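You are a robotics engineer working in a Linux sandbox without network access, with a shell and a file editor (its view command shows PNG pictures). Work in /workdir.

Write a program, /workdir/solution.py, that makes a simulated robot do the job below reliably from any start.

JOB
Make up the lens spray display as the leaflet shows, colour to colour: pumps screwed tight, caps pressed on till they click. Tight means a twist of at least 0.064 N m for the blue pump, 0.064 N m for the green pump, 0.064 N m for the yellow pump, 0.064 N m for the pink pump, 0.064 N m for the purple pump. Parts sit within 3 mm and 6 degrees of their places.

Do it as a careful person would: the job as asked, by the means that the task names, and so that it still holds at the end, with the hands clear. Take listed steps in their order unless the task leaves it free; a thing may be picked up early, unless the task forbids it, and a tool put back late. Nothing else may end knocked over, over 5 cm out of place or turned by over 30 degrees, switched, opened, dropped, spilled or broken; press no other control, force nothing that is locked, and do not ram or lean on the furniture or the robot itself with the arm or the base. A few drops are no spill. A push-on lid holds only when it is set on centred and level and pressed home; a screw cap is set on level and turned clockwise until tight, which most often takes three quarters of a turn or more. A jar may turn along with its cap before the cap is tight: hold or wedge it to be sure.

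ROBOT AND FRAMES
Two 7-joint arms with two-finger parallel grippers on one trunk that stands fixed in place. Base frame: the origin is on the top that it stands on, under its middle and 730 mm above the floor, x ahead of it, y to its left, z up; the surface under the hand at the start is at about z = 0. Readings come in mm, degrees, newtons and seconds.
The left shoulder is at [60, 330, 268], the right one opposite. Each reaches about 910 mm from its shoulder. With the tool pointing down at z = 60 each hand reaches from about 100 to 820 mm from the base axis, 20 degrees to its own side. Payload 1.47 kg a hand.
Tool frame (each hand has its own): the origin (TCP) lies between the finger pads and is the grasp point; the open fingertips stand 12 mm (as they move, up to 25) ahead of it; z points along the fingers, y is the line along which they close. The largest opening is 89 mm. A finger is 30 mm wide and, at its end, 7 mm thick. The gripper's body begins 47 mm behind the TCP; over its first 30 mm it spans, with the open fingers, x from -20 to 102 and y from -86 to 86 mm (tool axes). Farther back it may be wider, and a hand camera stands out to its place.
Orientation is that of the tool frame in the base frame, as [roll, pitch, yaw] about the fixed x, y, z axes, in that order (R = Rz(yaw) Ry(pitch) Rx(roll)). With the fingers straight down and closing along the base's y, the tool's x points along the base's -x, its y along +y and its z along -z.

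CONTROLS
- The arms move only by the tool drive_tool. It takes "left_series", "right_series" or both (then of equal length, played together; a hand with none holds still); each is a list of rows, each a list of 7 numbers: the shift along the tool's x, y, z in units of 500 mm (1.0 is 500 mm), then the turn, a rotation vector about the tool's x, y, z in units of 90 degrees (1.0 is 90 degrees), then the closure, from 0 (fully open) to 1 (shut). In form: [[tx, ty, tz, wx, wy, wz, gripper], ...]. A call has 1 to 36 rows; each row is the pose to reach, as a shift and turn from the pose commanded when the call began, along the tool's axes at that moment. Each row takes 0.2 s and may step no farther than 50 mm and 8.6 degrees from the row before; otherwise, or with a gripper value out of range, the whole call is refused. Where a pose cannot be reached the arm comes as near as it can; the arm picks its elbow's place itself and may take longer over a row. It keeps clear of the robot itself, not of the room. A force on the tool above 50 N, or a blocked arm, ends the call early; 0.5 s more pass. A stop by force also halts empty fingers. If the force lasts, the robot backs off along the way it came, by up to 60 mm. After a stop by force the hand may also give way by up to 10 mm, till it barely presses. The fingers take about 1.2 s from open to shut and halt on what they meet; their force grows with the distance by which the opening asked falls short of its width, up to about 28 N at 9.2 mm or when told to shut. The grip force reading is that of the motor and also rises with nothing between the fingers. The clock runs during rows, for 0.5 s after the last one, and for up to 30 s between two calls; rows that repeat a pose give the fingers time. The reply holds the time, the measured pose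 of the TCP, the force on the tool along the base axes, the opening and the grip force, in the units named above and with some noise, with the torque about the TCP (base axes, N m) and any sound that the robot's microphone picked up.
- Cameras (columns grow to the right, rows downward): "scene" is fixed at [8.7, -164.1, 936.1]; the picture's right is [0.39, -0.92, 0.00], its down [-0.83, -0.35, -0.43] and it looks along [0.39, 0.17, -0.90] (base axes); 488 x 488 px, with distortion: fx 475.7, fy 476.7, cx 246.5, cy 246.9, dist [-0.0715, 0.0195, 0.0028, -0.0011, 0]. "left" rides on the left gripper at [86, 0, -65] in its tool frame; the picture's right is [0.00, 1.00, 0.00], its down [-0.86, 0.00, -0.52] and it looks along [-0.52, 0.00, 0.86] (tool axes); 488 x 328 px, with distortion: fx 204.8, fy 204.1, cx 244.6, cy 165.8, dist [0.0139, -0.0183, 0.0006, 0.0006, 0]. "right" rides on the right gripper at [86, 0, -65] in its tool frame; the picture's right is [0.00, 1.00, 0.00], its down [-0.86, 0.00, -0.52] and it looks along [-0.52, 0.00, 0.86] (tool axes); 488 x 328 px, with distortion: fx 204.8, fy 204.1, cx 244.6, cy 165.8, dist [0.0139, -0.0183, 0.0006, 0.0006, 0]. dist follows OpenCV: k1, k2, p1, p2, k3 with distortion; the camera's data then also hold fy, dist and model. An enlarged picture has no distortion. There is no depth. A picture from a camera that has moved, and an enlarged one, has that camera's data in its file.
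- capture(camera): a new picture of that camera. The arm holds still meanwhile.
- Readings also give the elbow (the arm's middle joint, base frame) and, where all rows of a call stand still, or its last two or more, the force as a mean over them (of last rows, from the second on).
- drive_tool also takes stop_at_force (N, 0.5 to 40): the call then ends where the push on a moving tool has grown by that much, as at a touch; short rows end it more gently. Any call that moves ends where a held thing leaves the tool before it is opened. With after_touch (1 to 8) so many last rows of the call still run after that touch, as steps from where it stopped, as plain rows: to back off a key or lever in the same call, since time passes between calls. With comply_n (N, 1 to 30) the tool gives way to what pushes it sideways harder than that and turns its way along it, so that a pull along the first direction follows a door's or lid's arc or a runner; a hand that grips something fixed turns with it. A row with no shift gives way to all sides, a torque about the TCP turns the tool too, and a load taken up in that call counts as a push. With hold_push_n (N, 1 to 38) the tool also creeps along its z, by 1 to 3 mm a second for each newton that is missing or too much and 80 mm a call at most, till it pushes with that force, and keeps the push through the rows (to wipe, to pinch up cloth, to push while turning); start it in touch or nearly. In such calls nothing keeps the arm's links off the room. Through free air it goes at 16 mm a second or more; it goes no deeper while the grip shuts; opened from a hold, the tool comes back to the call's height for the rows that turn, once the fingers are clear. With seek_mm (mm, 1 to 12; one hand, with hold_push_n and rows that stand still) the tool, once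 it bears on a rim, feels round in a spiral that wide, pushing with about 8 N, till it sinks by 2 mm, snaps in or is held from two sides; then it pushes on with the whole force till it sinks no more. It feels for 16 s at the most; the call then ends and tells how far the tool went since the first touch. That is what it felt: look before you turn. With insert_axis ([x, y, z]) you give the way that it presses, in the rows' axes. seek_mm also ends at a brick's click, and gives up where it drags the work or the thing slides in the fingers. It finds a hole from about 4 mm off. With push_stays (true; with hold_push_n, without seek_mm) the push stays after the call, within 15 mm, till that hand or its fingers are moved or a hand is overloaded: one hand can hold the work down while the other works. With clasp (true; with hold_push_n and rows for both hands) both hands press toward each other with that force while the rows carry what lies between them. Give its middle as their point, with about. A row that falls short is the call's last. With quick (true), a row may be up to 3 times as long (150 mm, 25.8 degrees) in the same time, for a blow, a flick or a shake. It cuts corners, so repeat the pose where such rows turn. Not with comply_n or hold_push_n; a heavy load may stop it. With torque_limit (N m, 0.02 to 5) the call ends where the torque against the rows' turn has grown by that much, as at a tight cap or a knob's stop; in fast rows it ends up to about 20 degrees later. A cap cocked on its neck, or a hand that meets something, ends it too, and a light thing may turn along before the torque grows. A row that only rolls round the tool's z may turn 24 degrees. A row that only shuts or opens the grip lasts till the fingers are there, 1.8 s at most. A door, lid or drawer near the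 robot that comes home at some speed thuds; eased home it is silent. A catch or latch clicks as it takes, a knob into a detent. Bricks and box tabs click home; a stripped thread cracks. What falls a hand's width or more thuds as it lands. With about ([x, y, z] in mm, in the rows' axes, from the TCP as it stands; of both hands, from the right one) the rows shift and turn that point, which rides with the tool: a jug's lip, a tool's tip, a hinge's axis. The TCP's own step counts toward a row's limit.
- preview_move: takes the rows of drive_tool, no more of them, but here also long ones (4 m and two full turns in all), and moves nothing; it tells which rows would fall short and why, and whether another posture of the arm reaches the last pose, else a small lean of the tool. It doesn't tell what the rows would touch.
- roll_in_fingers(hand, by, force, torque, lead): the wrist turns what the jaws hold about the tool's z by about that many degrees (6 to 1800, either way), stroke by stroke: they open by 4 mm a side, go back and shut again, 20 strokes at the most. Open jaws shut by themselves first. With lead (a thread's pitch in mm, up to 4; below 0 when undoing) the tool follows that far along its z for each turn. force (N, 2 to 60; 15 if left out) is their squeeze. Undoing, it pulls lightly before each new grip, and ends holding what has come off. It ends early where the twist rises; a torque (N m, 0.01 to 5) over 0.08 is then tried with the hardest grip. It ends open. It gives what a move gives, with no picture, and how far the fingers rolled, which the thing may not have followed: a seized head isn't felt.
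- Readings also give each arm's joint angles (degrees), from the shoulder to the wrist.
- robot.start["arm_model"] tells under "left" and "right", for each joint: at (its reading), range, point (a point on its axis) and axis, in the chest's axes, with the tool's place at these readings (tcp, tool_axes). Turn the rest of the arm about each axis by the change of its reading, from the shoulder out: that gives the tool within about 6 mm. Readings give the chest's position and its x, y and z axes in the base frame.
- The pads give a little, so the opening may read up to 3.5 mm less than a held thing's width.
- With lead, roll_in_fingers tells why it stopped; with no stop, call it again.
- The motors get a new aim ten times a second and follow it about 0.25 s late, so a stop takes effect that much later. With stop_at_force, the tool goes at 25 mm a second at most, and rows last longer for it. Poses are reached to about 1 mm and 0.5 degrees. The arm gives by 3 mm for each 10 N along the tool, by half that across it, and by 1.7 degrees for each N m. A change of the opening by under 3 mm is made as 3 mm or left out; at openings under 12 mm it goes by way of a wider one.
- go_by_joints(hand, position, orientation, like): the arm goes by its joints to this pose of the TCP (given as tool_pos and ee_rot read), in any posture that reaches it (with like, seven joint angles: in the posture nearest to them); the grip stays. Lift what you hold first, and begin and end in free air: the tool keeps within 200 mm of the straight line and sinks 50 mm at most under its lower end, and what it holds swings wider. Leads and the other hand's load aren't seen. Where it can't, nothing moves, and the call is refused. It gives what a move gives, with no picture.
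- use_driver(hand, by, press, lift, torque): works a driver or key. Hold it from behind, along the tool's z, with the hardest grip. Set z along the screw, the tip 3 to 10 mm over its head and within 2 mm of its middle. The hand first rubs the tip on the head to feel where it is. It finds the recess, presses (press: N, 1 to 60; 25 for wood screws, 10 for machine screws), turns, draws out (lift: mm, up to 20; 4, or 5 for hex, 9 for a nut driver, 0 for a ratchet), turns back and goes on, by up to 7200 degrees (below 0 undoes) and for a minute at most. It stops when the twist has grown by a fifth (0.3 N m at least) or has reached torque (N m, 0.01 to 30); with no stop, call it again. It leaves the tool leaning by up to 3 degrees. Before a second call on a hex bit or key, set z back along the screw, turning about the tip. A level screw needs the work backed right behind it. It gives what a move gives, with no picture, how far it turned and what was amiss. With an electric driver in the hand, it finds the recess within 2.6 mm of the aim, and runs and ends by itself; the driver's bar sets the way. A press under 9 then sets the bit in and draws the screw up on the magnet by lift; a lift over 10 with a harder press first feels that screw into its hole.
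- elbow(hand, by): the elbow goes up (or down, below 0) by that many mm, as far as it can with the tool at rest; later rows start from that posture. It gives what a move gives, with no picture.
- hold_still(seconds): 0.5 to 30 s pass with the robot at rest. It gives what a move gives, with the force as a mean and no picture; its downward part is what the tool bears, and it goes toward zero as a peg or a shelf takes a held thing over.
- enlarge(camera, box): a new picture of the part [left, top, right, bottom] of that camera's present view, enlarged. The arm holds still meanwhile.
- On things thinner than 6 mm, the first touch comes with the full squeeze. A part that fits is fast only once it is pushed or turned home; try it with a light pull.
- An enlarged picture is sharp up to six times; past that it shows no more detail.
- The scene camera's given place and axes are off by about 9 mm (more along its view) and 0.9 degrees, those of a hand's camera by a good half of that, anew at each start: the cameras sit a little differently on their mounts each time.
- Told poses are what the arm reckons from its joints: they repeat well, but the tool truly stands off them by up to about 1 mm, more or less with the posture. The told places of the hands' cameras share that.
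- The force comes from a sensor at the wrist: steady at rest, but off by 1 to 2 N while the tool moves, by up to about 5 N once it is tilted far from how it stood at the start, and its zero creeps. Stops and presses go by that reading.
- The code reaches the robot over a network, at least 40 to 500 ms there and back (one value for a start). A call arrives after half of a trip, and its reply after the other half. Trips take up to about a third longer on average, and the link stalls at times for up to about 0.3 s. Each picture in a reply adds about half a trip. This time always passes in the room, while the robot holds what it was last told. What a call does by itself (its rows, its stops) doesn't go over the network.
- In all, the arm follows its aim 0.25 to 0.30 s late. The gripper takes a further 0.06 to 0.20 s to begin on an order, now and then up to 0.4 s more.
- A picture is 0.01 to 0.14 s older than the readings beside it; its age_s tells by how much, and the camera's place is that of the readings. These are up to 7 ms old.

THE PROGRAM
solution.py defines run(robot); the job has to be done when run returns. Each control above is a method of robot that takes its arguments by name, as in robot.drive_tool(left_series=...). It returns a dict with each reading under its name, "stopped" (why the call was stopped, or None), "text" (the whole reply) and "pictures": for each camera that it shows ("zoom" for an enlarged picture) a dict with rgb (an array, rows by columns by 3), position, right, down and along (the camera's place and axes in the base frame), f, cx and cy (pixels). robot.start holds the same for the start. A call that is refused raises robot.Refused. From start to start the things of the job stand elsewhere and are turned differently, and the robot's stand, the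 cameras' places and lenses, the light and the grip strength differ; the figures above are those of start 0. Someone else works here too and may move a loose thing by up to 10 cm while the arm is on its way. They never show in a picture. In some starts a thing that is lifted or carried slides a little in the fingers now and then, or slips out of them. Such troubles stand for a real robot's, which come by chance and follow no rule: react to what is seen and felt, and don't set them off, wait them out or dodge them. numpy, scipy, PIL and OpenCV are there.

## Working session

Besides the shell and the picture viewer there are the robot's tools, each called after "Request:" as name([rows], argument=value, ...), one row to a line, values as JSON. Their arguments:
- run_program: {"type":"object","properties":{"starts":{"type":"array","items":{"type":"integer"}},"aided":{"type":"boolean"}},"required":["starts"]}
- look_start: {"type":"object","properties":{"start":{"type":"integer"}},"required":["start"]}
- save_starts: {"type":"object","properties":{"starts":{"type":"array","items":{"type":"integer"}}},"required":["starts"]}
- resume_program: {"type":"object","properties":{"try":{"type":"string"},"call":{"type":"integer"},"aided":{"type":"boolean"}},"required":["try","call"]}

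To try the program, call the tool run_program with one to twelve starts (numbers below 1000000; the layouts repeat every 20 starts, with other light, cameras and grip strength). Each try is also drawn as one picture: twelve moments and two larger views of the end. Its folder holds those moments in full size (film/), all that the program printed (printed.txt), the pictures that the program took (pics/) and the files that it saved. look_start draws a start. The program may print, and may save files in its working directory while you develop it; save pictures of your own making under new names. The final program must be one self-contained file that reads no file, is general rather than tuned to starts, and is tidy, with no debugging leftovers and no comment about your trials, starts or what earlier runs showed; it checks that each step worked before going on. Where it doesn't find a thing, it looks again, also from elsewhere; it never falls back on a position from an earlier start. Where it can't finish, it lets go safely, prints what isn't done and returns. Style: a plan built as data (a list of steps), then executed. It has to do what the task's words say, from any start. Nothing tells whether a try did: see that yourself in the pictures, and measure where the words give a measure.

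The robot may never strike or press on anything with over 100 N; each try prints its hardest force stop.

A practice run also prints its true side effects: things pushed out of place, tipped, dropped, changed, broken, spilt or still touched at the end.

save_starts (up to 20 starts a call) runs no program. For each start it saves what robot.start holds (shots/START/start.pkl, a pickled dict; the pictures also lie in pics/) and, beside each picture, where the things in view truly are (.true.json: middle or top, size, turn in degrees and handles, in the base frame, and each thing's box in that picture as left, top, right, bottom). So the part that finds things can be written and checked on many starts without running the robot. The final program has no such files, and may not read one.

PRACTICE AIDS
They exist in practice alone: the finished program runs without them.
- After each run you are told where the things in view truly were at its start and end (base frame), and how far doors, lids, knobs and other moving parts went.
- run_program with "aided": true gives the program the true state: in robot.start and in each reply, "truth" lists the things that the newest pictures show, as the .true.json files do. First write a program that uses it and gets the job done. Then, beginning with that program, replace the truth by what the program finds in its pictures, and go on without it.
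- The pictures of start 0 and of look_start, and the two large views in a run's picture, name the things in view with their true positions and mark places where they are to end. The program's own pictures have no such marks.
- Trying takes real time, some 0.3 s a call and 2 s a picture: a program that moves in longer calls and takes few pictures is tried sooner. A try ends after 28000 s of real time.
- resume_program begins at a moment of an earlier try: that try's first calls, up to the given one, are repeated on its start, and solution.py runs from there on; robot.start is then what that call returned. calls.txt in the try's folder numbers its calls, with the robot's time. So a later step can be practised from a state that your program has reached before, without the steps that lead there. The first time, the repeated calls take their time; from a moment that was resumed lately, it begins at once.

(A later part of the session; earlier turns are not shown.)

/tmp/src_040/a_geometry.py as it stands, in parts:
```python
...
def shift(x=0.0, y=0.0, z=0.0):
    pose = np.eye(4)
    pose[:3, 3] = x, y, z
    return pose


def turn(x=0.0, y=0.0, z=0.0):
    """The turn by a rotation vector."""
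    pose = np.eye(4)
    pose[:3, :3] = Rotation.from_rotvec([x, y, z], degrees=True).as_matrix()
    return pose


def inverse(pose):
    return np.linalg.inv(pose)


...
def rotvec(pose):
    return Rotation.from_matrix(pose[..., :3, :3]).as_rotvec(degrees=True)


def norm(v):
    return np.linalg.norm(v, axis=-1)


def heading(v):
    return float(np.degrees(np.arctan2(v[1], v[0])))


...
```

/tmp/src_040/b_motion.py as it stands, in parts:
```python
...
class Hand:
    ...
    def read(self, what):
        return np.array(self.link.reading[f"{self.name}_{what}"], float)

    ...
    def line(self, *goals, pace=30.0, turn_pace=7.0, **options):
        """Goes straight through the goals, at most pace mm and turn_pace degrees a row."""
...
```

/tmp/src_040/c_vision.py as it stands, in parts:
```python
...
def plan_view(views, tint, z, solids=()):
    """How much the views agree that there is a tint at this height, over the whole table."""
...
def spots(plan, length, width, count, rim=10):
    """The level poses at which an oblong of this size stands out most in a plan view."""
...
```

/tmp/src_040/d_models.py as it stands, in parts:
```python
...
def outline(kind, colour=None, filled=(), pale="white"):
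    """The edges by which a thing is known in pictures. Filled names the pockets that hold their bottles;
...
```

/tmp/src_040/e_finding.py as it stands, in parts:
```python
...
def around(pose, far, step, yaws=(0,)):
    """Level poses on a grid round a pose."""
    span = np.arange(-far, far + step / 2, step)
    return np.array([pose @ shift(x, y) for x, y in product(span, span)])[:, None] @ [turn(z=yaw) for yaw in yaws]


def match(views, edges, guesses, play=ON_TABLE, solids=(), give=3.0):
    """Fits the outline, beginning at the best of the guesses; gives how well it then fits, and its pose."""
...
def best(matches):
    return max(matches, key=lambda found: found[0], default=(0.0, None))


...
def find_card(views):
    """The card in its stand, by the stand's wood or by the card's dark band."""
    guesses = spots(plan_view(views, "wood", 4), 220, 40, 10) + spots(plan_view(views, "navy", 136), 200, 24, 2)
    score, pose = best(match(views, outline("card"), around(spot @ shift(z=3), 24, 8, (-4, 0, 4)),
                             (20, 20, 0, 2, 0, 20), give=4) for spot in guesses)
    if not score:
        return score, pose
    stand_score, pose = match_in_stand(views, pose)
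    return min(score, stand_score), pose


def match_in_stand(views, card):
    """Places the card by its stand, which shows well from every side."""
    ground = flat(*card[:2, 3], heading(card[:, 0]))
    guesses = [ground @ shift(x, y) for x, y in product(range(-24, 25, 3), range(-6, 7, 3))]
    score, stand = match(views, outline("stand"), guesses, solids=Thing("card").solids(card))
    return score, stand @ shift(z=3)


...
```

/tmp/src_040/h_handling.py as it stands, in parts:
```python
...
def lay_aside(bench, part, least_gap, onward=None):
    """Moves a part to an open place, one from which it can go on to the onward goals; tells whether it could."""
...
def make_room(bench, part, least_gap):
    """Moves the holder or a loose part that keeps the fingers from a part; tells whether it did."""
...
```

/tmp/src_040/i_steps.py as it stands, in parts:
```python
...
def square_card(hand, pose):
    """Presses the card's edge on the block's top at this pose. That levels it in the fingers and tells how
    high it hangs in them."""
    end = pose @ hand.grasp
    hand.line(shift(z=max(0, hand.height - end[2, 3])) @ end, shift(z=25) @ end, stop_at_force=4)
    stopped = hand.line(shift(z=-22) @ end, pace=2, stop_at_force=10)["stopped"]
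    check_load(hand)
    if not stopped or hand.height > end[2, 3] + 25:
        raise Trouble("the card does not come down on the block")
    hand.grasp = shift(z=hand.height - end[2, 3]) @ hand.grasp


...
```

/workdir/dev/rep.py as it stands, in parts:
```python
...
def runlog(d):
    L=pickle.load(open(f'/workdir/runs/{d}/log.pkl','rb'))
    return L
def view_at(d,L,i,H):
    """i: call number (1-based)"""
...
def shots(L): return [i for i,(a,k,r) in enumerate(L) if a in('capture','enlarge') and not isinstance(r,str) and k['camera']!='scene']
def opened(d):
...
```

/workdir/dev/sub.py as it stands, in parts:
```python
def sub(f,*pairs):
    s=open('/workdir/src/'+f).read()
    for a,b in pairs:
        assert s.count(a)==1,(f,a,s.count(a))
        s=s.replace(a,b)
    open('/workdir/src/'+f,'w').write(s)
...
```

View /tmp/m.png

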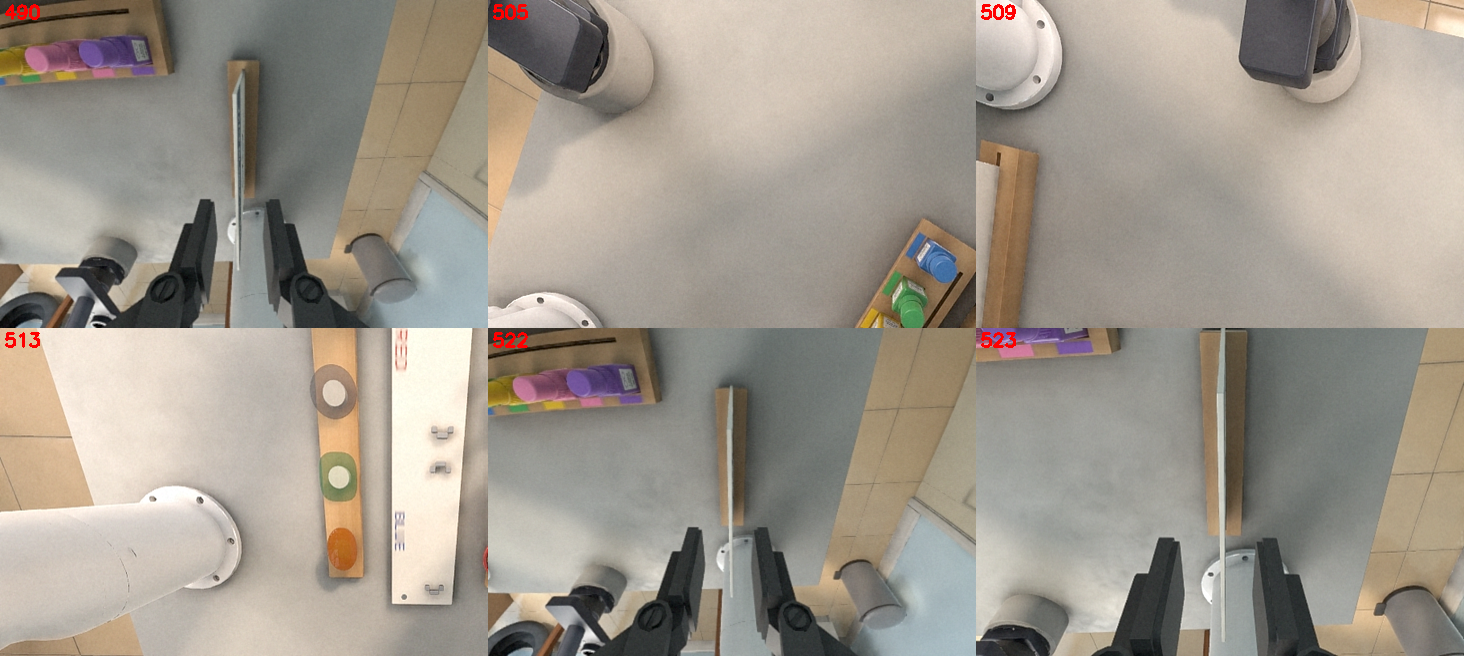

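```bash
cd /workdir; grep -l "left the tool" runs/0{33,34,38,39,40}_*/trace.txt | while read f; do grep -h -B0 "!!.*left the tool\|!!.*has left the fingers" $f | cut -c1-110 | sed "s|^|$(basename $(dirname $f)) |"; done; cat > /tmp/t7.py <<'E'
exec(open('/workdir/dev/rep.py').read())
import warnings;warnings.simplefilter('ignore')
np.set_printoptions(precision=2,suppress=True,linewidth=200)
def parts(views):
    guesses = spots(plan_view(views, "wood", 4), 220, 40, 10) + spots(plan_view(views, "navy", 136), 200, 24, 2)
    score, pose = best(match(views, outline("card"), around(spot @ shift(z=3), 24, 8, (-4, 0, 4)),(20, 20, 0, 2, 0, 20), give=4) for spot in guesses)
    s2,p2=match_in_stand(views,pose)
    return f'{score:.2f} {s2:.2f} {p2[:2,3].round()} {heading(p2[:,0]):.0f}'
for d in sys.argv[1:]:
    L,H,blk=opened(d);V=[view_at(d,L,i,H) for i in shots(L)[:24]]
    print(d,parts(V),flush=True)
E
timeout 550 python3 /tmp/t7.py $(cd runs; ls -d 040_* 039_start106 039_start121)
```

```text
033_start72  520  991.2 !! slot card (card) : stopped in row 4 (right hand): the held thing left the tool; the commanded p
039_start106  472  985.4 !! slot card (card) : stopped in row 4 (right hand): the held thing left the tool; the commanded p
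039_start121  462  917.0 !! slot card (card) : stopped in row 4 (right hand): the held thing left the tool; the commanded p
040_start132  495  949.5 !! slot card (card) : stopped in row 4 (right hand): the held thing left the tool; the commanded p
039_start106 0.67 0.83 [ 315. -245.] 2
039_start121 0.67 0.86 [ 363. -202.] -1
040_start115 0.62 0.77 [ 438. -306.] -0
040_start116 0.66 0.83 [ 399. -232.] 171
040_start119 0.72 0.82 [ 460. -256.] 175
040_start120 0.78 0.77 [ 407. -320.] 179
040_start123 0.74 0.80 [ 336. -231.] 5
040_start124 0.52 0.56 [ 355. -243.] 31
040_start126 0.70 0.72 [ 315. -244.] 2
040_start130 0.60 0.75 [ 379. -352.] 1
040_start132 0.74 0.78 [ 272. -310.] 177
040_start134 0.71 0.76 [ 334. -250.] 4
040_start137 0.71 0.68 [ 380. -305.] 0
040_start161 0.59 0.82 [ 363. -202.] 179
```

```bash
cd /workdir; grep -H "left the tool\|has left the fingers" runs/*/trace.txt | grep -v '!!' | cut -c1-200 | head -30; ls runs | sed 's/_start.*//' | uniq -c | tr '\n' ' '; for d in 033_start72 039_start106 039_start121; do grep -A12 "STEP slot card (card) 1" runs/$d/trace.txt | cut -c1-170 | head -7; done; grep -h -A5 "STEP slot card (card) 1" runs/040_start1[12]*/trace.txt | grep -E "gripped|TAKE" | head -12
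```

```text
runs/027_start50/trace.txt:  43   96.5     l go_by {} [332.6 126.3 172.9] w 0.00 F [ 0.1 -0.1  0. ] M [0.01, 0.02, -0.01] ['heard: thud', 'stopped (left hand): the held thing left the tool; the comman
runs/033_start72/trace.txt: 520  991.2     r drive {} [ 316.  -311.8  246.8] w 0.00 F [-0.7 -0.2 -0.1] M [0.01, -0.09, 0.0] ['stopped in row 4 (right hand): the held thing left the tool; the commanded
runs/039_start106/trace.txt: 472  985.4     r drive {} [ 270.9 -245.3  247.6] w 0.00 F [-0.3 -0.1  0. ] M [0.02, -0.03, 0.0] ['stopped in row 4 (right hand): the held thing left the tool; the commande
runs/039_start121/trace.txt: 462  917.0     r drive {} [ 318.3 -200.7  247.6] w 0.00 F [-0.1  0.3  0.1] M [-0.06, -0.04, -0.02] ['stopped in row 4 (right hand): the held thing left the tool; the comma
runs/040_start132/trace.txt: 495  949.5     r drive {} [ 316.7 -312.4  248.4] w 0.00 F [ 0.1 -0.1  0.1] M [0.04, 0.01, -0.01] ['stopped in row 4 (right hand): the held thing left the tool; the command
      1 002       1 003       1 004       1 005       1 006       1 007       1 008       1 009       1 010       1 011       1 012       1 013       1 014       1 015       1 016       1 017       1 018       1 019       1 020       1 021       4 022      12 023       4 024       1 025       4 026      12 027       1 028       1 029      12 030      12 031       8 032      12 033      12 034       1 035       1 036       1 037      12 038      12 039      12 040  513  978.3 STEP slot card (card) 1
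 513  978.3 TAKE card right lean 0 0 at [ 271.2 -310.7    3. ]
 517  982.8   refind card 0.83 2 [-0.4 -0.4 -0.  -0.   0.  -0. ]  
 518  988.1     r drive {'stop_at_force': 5} [ 316.4 -312.3  147.3] w 26.70 F [-0.1 -0.1  0.1] M [0.02, -0.02, 0.01] []
 519  989.9   gripped 2.70 [-0.2  0.   0.2  0.   0.   0. ]
 520  991.2     r drive {} [ 316.  -311.8  246.8] w 0.00 F [-0.7 -0.2 -0.1] M [0.01, -0.09, 0.0] ['stopped in row 4 (right hand): the held thing left the tool; the comman
 520  991.2 !! slot card (card) : stopped in row 4 (right hand): the held thing left the tool; the commanded pose is now the measured one
 464  964.3 STEP slot card (card) 1
 464  964.3 TAKE card right lean 0 0 at [ 314.9 -244.6    3. ]
 469  976.3   refind card 0.82 2 [ 1.3 -0.2  0.   0.   0.   0.3]  
 470  982.1     r drive {'stop_at_force': 5} [ 271.3 -245.9  146.9] w 27.20 F [-0.4 -0.7  0.1] M [0.1, -0.04, 0.01] []
 471  983.9   gripped 2.90 [-0.   0.   0.6  0.   0.   0. ]
 472  985.4     r drive {} [ 270.9 -245.3  247.6] w 0.00 F [-0.3 -0.1  0. ] M [0.02, -0.03, 0.0] ['stopped in row 4 (right hand): the held thing left the tool; the comman
 472  985.4 !! slot card (card) : stopped in row 4 (right hand): the held thing left the tool; the commanded pose is now the measured one
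 454  896.7 STEP slot card (card) 1
 454  896.7 TAKE card right lean 0 0 at [ 363.3 -201.9    3. ]
 459  908.3   refind card 0.83 2 [ 0.2  0.7 -0.   0.   0.   0.2]  
 460  914.0     r drive {'stop_at_force': 5} [ 318.2 -200.7  147.2] w 27.20 F [-0.2  0.4  0.2] M [-0.07, -0.05, -0.02] []
 461  915.5   gripped 2.80 [0.4 0.  0.3 0.  0.  0. ]
 462  917.0     r drive {} [ 318.3 -200.7  247.6] w 0.00 F [-0.1  0.3  0.1] M [-0.06, -0.04, -0.02] ['stopped in row 4 (right hand): the held thing left the tool; the com
 462  917.0 !! slot card (card) : stopped in row 4 (right hand): the held thing left the tool; the commanded pose is now the measured one
 427  819.6 TAKE card right lean 0 0 at [ 437.7 -305.7    3. ]
 433  831.0   gripped 2.90 [ 0.8  0.  -0.   0.   0.   0. ]
 457  914.1 TAKE card right lean 0 0 at [ 399.4 -232.2    3. ]
 464  929.4   gripped 2.80 [0.1 0.  0.4 0.  0.  0. ]
 432  842.2 TAKE card right lean 0 0 at [ 460.3 -256.2    3. ]
 439  857.2   gripped 2.80 [ 0.3  0.  -0.5  0.   0.   0. ]
 428  943.1 TAKE card right lean 0 0 at [ 406.7 -320.1    3. ]
 434  955.3   gripped 2.70 [ 0.4  0.  -0.1  0.   0.   0. ]
 465  926.6 TAKE card right lean 0 0 at [ 335.8 -231.     3. ]
 472  943.7   gripped 2.90 [0.4 0.  0.1 0.  0.  0. ]
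 479 1012.2 TAKE card right lean 0 0 at [ 355.3 -243.2    3. ]
 486 1027.6   gripped 2.90 [ 0.4  0.  -0.   0.   0.   0. ]
```

```bash
cd /workdir; cat > /tmp/t8.py <<'E'
exec(open('/workdir/dev/rep.py').read())
import re
np.set_printoptions(precision=2,suppress=True,linewidth=200)
rows=[]
for d in sorted(os.path.basename(p) for p in glob.glob('/workdir/runs/0[34]*_*')):
    try: tr=open(f'/workdir/runs/{d}/trace.txt').read().split('\n');L=runlog(d)
    except Exception: continue
    if d<'033': continue
    for n,l in enumerate(tr):
        if 'TAKE card' in l:
            h=l.split()[4]
            g=next((x for x in tr[n:n+12] if 'gripped' in x),None)
            if not g: continue
            i=int(g.split()[0])-1;r=L[i][2];r2=L[i+1][2]
            sq=next((x for x in tr[n:n+25] if 'squared' in x),'');co=next((x for x in tr[n:n+25] if 'corner' in x),'')
            rows.append((r[h+'_gripper_force'],f"{d[-8:]} {h[0]} w{r[h+'_gripper_width']} F{r[h+'_gripper_force']} -> w{r2[h+'_gripper_width']} F{r2[h+'_gripper_force']} Fz{r2[h+'_contact_force'][2]-r[h+'_contact_force'][2]:.1f} {'SLIP' if r2['stopped'] else ''} {'thud' if 'thud' in r2['text'] else ''} sq{sq[22:42]} co{co[21:32]}"))
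for r in sorted(rows): print(r[1])
E
python3 /tmp/t8.py
```

```text
start126 r w2.9 F17.2 -> w2.9 F16.9 Fz-0.4   sq[0.  0.  0.7 0.  0.  co[ 0.9 -0.4 
start108 r w2.9 F17.8 -> w2.9 F17.5 Fz-0.6   sq[0.  0.  0.6 0.  0.  co[ 1.2 -0.  
start104 r w2.8 F17.9 -> w2.8 F17.6 Fz-0.6   sq[0.  0.  0.5 0.  0.  co[ 1.3 -0.2 
start111 r w2.7 F18.0 -> w2.7 F17.9 Fz-0.6   sq[0.  0.  0.4 0.  0.  co[-0.1 -0.2 
_start82 r w2.7 F18.8 -> w2.7 F19.4 Fz0.0   sq[0.  0.  0.8 0.  0.  co[ 0.9 -0.1 
_start93 r w2.9 F19.0 -> w2.9 F19.0 Fz-0.6   sq[0.  0.  0.3 0.  0.  co[ 1.5  0.  
_start73 r w2.7 F19.2 -> w2.7 F19.0 Fz-0.7   sq[0.  0.  0.1 0.  0.  co[2.2 0.  0.
start132 r w3.0 F19.5 -> w0.0 F18.8 Fz-0.3 SLIP  sq[  0.    0.  -13.2   co[ 6.5 -0.4 
_start74 r w2.7 F19.8 -> w2.7 F20.0 Fz-0.8   sq[0.  0.  2.4 0.  0.  co[ 0.9 -0.2 
start116 r w2.8 F20.0 -> w2.8 F20.8 Fz-0.7   sq[0.  0.  0.1 0.  0.  co[ 1.4 -0.1 
start132 r w3.0 F20.1 -> w3.0 F19.8 Fz-0.8   sq[  0.    0.  -13.2   co[ 6.5 -0.4 
start124 r w2.9 F20.2 -> w2.9 F20.1 Fz-0.5   sq[0.  0.  0.7 0.  0.  co[ 0.9 -0.2 
start137 r w2.7 F20.2 -> w2.7 F20.6 Fz-0.6   sq[0.  0.  0.7 0.  0.  co[-0.8 -0.3 
_start77 r w2.8 F22.2 -> w2.8 F21.1 Fz-0.4   sq[0.  0.  0.4 0.  0.  co[-0.7 -0.2 
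start113 r w2.9 F22.2 -> w2.9 F21.8 Fz-0.4   sq[ 0.   0.  -0.2  0.  co[ 2.3 -0.  
start130 r w2.9 F23.0 -> w2.9 F22.7 Fz-0.4   sq[0.  0.  0.7 0.  0.  co[ 0.  -0.4 
start131 r w2.7 F23.2 -> w2.7 F23.3 Fz-0.6   sq[0.  0.  0.1 0.  0.  co[ 0.5 -0.  
_start89 r w2.7 F23.3 -> w2.7 F22.8 Fz-0.4   sq[ 0.   0.  -0.1  0.  co[ 1.5 -0.4 
_start92 r w2.9 F23.5 -> w2.9 F23.6 Fz-0.7   sq[0.  0.  0.8 0.  0.  co[ 0.8  0.1 
_start78 r w3.0 F23.8 -> w3.0 F23.4 Fz-0.9   sq[0.  0.  0.5 0.  0.  co[ 1.7 -0.2 
start117 r w2.6 F23.9 -> w2.6 F23.6 Fz-0.2   sq[0.  0.  0.3 0.  0.  co[ 0.3  0.1 
start120 r w2.7 F24.1 -> w2.7 F23.8 Fz-0.3   sq[0.  0.  0.9 0.  0.  co[ 1.3 -0.1 
_start76 r w2.8 F24.2 -> w2.8 F24.9 Fz-0.7   sq[0.  0.  0.2 0.  0.  co[ 1.8 -0.6 
_start97 r w2.9 F24.4 -> w2.9 F24.9 Fz-0.2   sq[0.  0.  0.3 0.  0.  co[ 0.6 -0.  
start105 r w2.8 F24.4 -> w2.8 F25.0 Fz-1.0   sq[0.  0.  0.6 0.  0.  co[-1.1 -0.2 
_start85 r w2.6 F24.5 -> w2.6 F25.1 Fz-0.8   sq[0.  0.  0.3 0.  0.  co[ 0.4 -0.2 
_start94 r w2.9 F24.5 -> w2.9 F24.3 Fz-0.3   sq[0.  0.  0.5 0.  0.  co[ 0.9  0.1 
start100 r w2.8 F24.5 -> w2.8 F24.9 Fz-0.3   sq[0.  0.  0.6 0.  0.  co[ 0.2 -0.2 
start119 r w2.8 F24.5 -> w2.8 F24.9 Fz-0.6   sq[0. 0. 0. 0. 0. 0.]  co[ 0.6 -0.1 
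_start79 r w2.7 F24.6 -> w2.7 F24.6 Fz-1.0   sq[0.  0.  0.2 0.  0.  co[2.5 0.1 0.
start103 r w2.8 F24.6 -> w2.8 F24.8 Fz-0.8   sq[0.  0.  0.5 0.  0.  co[-0.3 -0.2 
start107 r w2.9 F24.6 -> w2.9 F24.6 Fz-0.6   sq[0.  0.  0.5 0.  0.  co[ 0.3 -0.1 
start141 r w2.8 F24.6 -> w2.8 F25.5 Fz-0.3   sq[ 0.   0.  -0.2  0.  co[ 0.4 -0.3 
start161 r w2.8 F24.6 -> w2.8 F24.8 Fz-0.6   sq[0.  0.  0.3 0.  0.  co[ 1.1 -0.3 
start112 r w2.8 F24.7 -> w2.8 F25.1 Fz-0.2   sq[0.  0.  1.2 0.  0.  co[ 8.7 -0.4 
start134 r w2.7 F24.7 -> w2.7 F24.7 Fz-0.4   sq[0.  0.  0.6 0.  0.  co[-0.5  0.  
_start84 r w2.9 F24.8 -> w2.9 F25.1 Fz-0.7   sq[0.  0.  0.5 0.  0.  co[ 1.  -0.2 
_start95 r w2.7 F24.8 -> w2.7 F25.4 Fz-0.3   sq[0.  0.  0.2 0.  0.  co[ 0.5  0.  
start101 r w2.9 F24.8 -> w2.9 F25.1 Fz-0.5   sq[0.  0.  0.4 0.  0.  co[ 0.2 -0.4 
start102 r w2.8 F24.8 -> w2.8 F25.2 Fz-0.9   sq[0.  0.  0.1 0.  0.  co[-0.1 -0.3 
start115 r w2.9 F24.8 -> w2.9 F25.0 Fz-0.7   sq[0.  0.  0.5 0.  0.  co[-0.6 -0.  
start121 r w2.8 F24.8 -> w2.8 F24.9 Fz-0.3   sq[ 0.  0. -2.  0.  0. co[12.7  0.  
start123 r w2.9 F24.8 -> w2.9 F25.1 Fz-0.8   sq[0.  0.  0.1 0.  0.  co[-0.2 -0.1 
_start80 r w2.7 F24.9 -> w2.7 F24.9 Fz-0.7   sq[0.  0.  0.6 0.  0.  co[ 1.4 -0.2 
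_start81 r w2.8 F24.9 -> w2.8 F25.2 Fz-0.7   sq[0.  0.  0.6 0.  0.  co[ 0.5  0.1 
_start86 r w2.7 F24.9 -> w2.7 F25.2 Fz-0.4   sq[0.  0.  0.2 0.  0.  co[-0.1 -0.1 
_start88 r w2.9 F24.9 -> w2.9 F24.8 Fz-0.2   sq[ 0.   0.  -0.5  0.  co[ 1.8 -0.3 
_start91 r w2.8 F24.9 -> w2.8 F25.1 Fz-0.5   sq[0.  0.  0.2 0.  0.  co[-1.3 -0.2 
_start96 r w2.7 F24.9 -> w2.7 F25.3 Fz-0.9   sq[ 0.  -0.  -0.1  0.  co[ 1.9 -0.4 
_start98 r w2.7 F24.9 -> w2.7 F25.1 Fz-0.4   sq[0.  0.  0.5 0.  0.  co[ 2.1  0.2 
start114 r w2.9 F24.9 -> w2.9 F24.8 Fz0.0   sq[0.  0.  0.3 0.  0.  co[ 0.  0. -0
start121 r w2.8 F24.9 -> w0.0 F21.8 Fz-0.2 SLIP  sq[ 0.  0. -2.  0.  0. co[12.7  0.  
_start72 r w2.7 F25.0 -> w0.0 F22.7 Fz0.0 SLIP  sq[0.  0.  0.3 0.  0.  co[ 0.3 -0.1 
_start83 r w2.9 F25.0 -> w2.9 F24.8 Fz-0.7   sq[0.  0.  0.5 0.  0.  co[0.3 0.1 0.
_start87 r w2.6 F25.1 -> w2.6 F25.2 Fz-0.4   sq[0.  0.  0.3 0.  0.  co[ 0.8 -0.4 
_start90 r w2.9 F25.1 -> w2.9 F25.0 Fz-0.5   sq[ 0.   0.  -0.6  0.  co[ 1.1 -0.6 
start106 r w2.9 F25.1 -> w2.9 F24.7 Fz-0.7   sq co
_start72 r w2.7 F25.2 -> w2.7 F24.5 Fz-0.3   sq[0.  0.  0.3 0.  0.  co[ 0.3 -0.1 
_start99 r w2.8 F25.2 -> w2.8 F25.3 Fz-0.1   sq[0. 0. 0. 0. 0. 0.]  co[ 1.8 -0.3 
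start106 r w2.9 F25.2 -> w0.0 F22.4 Fz0.0 SLIP  sq co
_start75 r w2.9 F25.3 -> w2.9 F24.6 Fz-0.8   sq[0.  0.  0.7 0.  0.  co[ 0.6 -0.1 
start118 r w2.9 F25.3 -> w2.9 F25.3 Fz-0.5   sq[0.  0.  0.4 0.  0.  co[ 1.5 -0.1 
start109 r w2.8 F25.4 -> w2.8 F24.7 Fz-0.5   sq[0.  0.  0.6 0.  0.  co[ 2.8 -0.3 
start110 r w2.8 F25.4 -> w2.8 F25.3 Fz-0.2   sq[0.  0.  2.3 0.  0.  co[ 1.8 -0.1 
```

```bash
cd /workdir; cat > /tmp/t9.py <<'E'
exec(open('/workdir/dev/rep.py').read())
import warnings;warnings.simplefilter('ignore')
np.set_printoptions(precision=1,suppress=True,linewidth=200)
six=lambda D:np.r_[D[:3,3],rotvec(D)]
def parts(views):
    guesses = spots(plan_view(views, "wood", 4), 220, 40, 10) + spots(plan_view(views, "navy", 136), 200, 24, 2)
    al=[match(views, outline("card"), around(spot @ shift(z=3), 24, 8, (-4, 0, 4)),(20, 20, 0, 2, 0, 20), give=4) for spot in guesses]
    score, pose = best(al)
    if not score: return '0'
    s2,p2=match_in_stand(views,pose)
    riding=[p2 @ shift(x, 0, abs(tip)*1.75) @ turn(x=l) @ turn(y=tip) for x,tip,l in product(range(-30,31,5),(-5,0,5),(-2,0,2))]
    s3,p3=match(views,outline('card'),riding,(10,1,5,2,3,1),give=4)
    return f'{score:.2f} stand {s2:.2f} {p2[:2,3].round()} riding {s3:.2f} {six(inverse(p2)@p3)} others {np.sort([s for s,p in al if norm(p[:2,3]-p2[:2,3])>40]+[0])[-1]:.2f}'
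for d,a,b in (('040_start132',496,521),('039_start106',473,486),('039_start121',463,492),('033_start72',521,546)):
    L,H,blk=opened(d);I=[i for i in shots(L) if a<=i<=b];V=[view_at(d,L,i,H) for i in I]
    for n in range(6,len(V)+1,3):
        print(d,I[n-1],parts(V[max(0,n-9):n]),flush=True)
E
timeout 550 python3 /tmp/t9.py
```

```text
040_start132 506 0.33 stand 0.44 [ 272. -310.] riding 0.45 [-14.1   0.1   6.7  -1.5   5.1   0.4] others 0.24
040_start132 510 0.34 stand 0.61 [ 272. -310.] riding 0.44 [-14.3  -1.4   5.   -3.6   5.4   0.6] others 0.24
040_start132 514 0.35 stand 0.61 [ 272. -310.] riding 0.45 [-14.3  -1.2   5.3  -3.3   5.5   0.5] others 0.17
040_start132 519 0.56 stand 0.76 [ 272. -310.] riding 0.76 [-14.3   0.1   6.7  -0.5   4.8  -0.2] others 0.33
039_start106 482 0.47 stand 0.65 [ 314. -244.] riding 0.61 [-13.    1.4   0.3   2.3   4.5  -0.4] others 0.21
039_start121 472 0.45 stand 0.61 [ 362. -201.] riding 0.55 [-15.9   1.9   7.9   2.1   5.7  -0.2] others 0.32
039_start121 476 0.39 stand 0.68 [ 362. -201.] riding 0.53 [16.2 -3.   6.3 -3.4 -5.9 -0.6] others 0.11
039_start121 480 0.38 stand 0.64 [ 362. -202.] riding 0.50 [-14.3   1.5   2.2   5.    5.4  -0.3] others 0.25
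039_start121 485 0.36 stand 0.71 [ 363. -202.] riding 0.36 [-4.  -0.3 -3.9 -1.2  0.5  0.7] others 0.20
039_start121 489 0.59 stand 0.82 [ 363. -202.] riding 0.81 [-15.3   0.1   7.5   0.1   5.5  -0.3] others 0.20
033_start72 530 0.53 stand 0.42 [ 272. -307.] riding 0.52 [ 0.3 -0.8 -2.8 -5.3 -0.5  0.1] others 0.13
033_start72 534 0.53 stand 0.45 [ 272. -308.] riding 0.52 [ 0.4 -1.1 -3.1 -5.4 -0.3 -0.4] others 0.13
033_start72 538 0.41 stand 0.45 [ 272. -310.] riding 0.40 [ 0.5 -1.3 -2.5 -4.4 -0.4 -0.4] others 0.12
033_start72 543 0.66 stand 0.69 [ 272. -310.] riding 0.68 [ 0.9 -1.9 -1.1 -2.7 -0.6 -0.6] others 0.13
```

```bash
cd /workdir; cat > /tmp/e2.py <<'E'
exec(open('/workdir/dev/sub.py').read())
sub('e_finding.py',('''    """The card in its stand, by the stand's wood or by the card's dark band."""''',
'''    """The card in its stand, by the stand's wood or by the card's dark band. One corner may ride on the slot's end."""'''),
('''    stand_score, pose = match_in_stand(views, pose)
    return min(score, stand_score), pose
''','''    stand_score, pose = match_in_stand(views, pose)
    riding = [pose @ shift(-14 * end, 0, 7) @ turn(x=tilt) @ turn(y=5 * end)
              for end, tilt in product((-1, 1), (-2, 0, 2))]
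    riding_score, _ = match(views, outline("card"), riding, (10, 1, 5, 2, 3, 1), give=4)
    return min(max(score, riding_score), stand_score), pose
'''))
sub('i_steps.py',('hand.line(shift(z=-22) @ end, pace=2, stop_at_force=10)','hand.line(shift(z=-26) @ end, pace=2, stop_at_force=10)'))
E
python3 /tmp/e2.py; cat src/[a-z]_*.py | awk 'length>120'; sh dev/build.sh; cat > /tmp/t10.py <<'E'
exec(open('/workdir/dev/rep.py').read())
import warnings;warnings.simplefilter('ignore')
for d,a,b in (('040_start132',496,521),('039_start121',463,492)):
    L,H,blk=opened(d);I=[i for i in shots(L) if a<=i<=b];V=[view_at(d,L,i,H) for i in I]
    print(d,[round(float(find_card(V[max(0,n-9):n])[0]),2) for n in range(6,len(V)+1,3)])
E
python3 /tmp/t10.py; head -5 dev/off.py
```

```text
            if part is bench.card or not (lay_aside(bench, part, least_gap, goals) or make_room(bench, part, least_gap)):
040_start132 [0.44, 0.44, 0.46, 0.76]
039_start121 [0.56, 0.53, 0.48, 0.37, 0.81]
"""offline helpers: exec the sources, build views from logs"""
import sys,glob,time;sys.path[:0]=['/workdir/dev','/workdir']
for f in sorted(glob.glob('/workdir/src/[a-z]_*.py')): exec(compile(open(f).read(),f,'exec'))
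from data import *
from mont import mont
```

```bash
cd /workdir; cat > /tmp/e3.py <<'E'
exec(open('/workdir/dev/sub.py').read())
sub('h_handling.py',('''            if part is bench.card or not (lay_aside(bench, part, least_gap, goals) or make_room(bench, part, least_gap)):
                break
''','''            if part is bench.card:
                break
            if not lay_aside(bench, part, least_gap, goals) and not make_room(bench, part, least_gap):
                break
'''))
E
python3 /tmp/e3.py; cat src/[a-z]_*.py | awk 'length>120'; sh dev/build.sh
```

```text
(no output)
```

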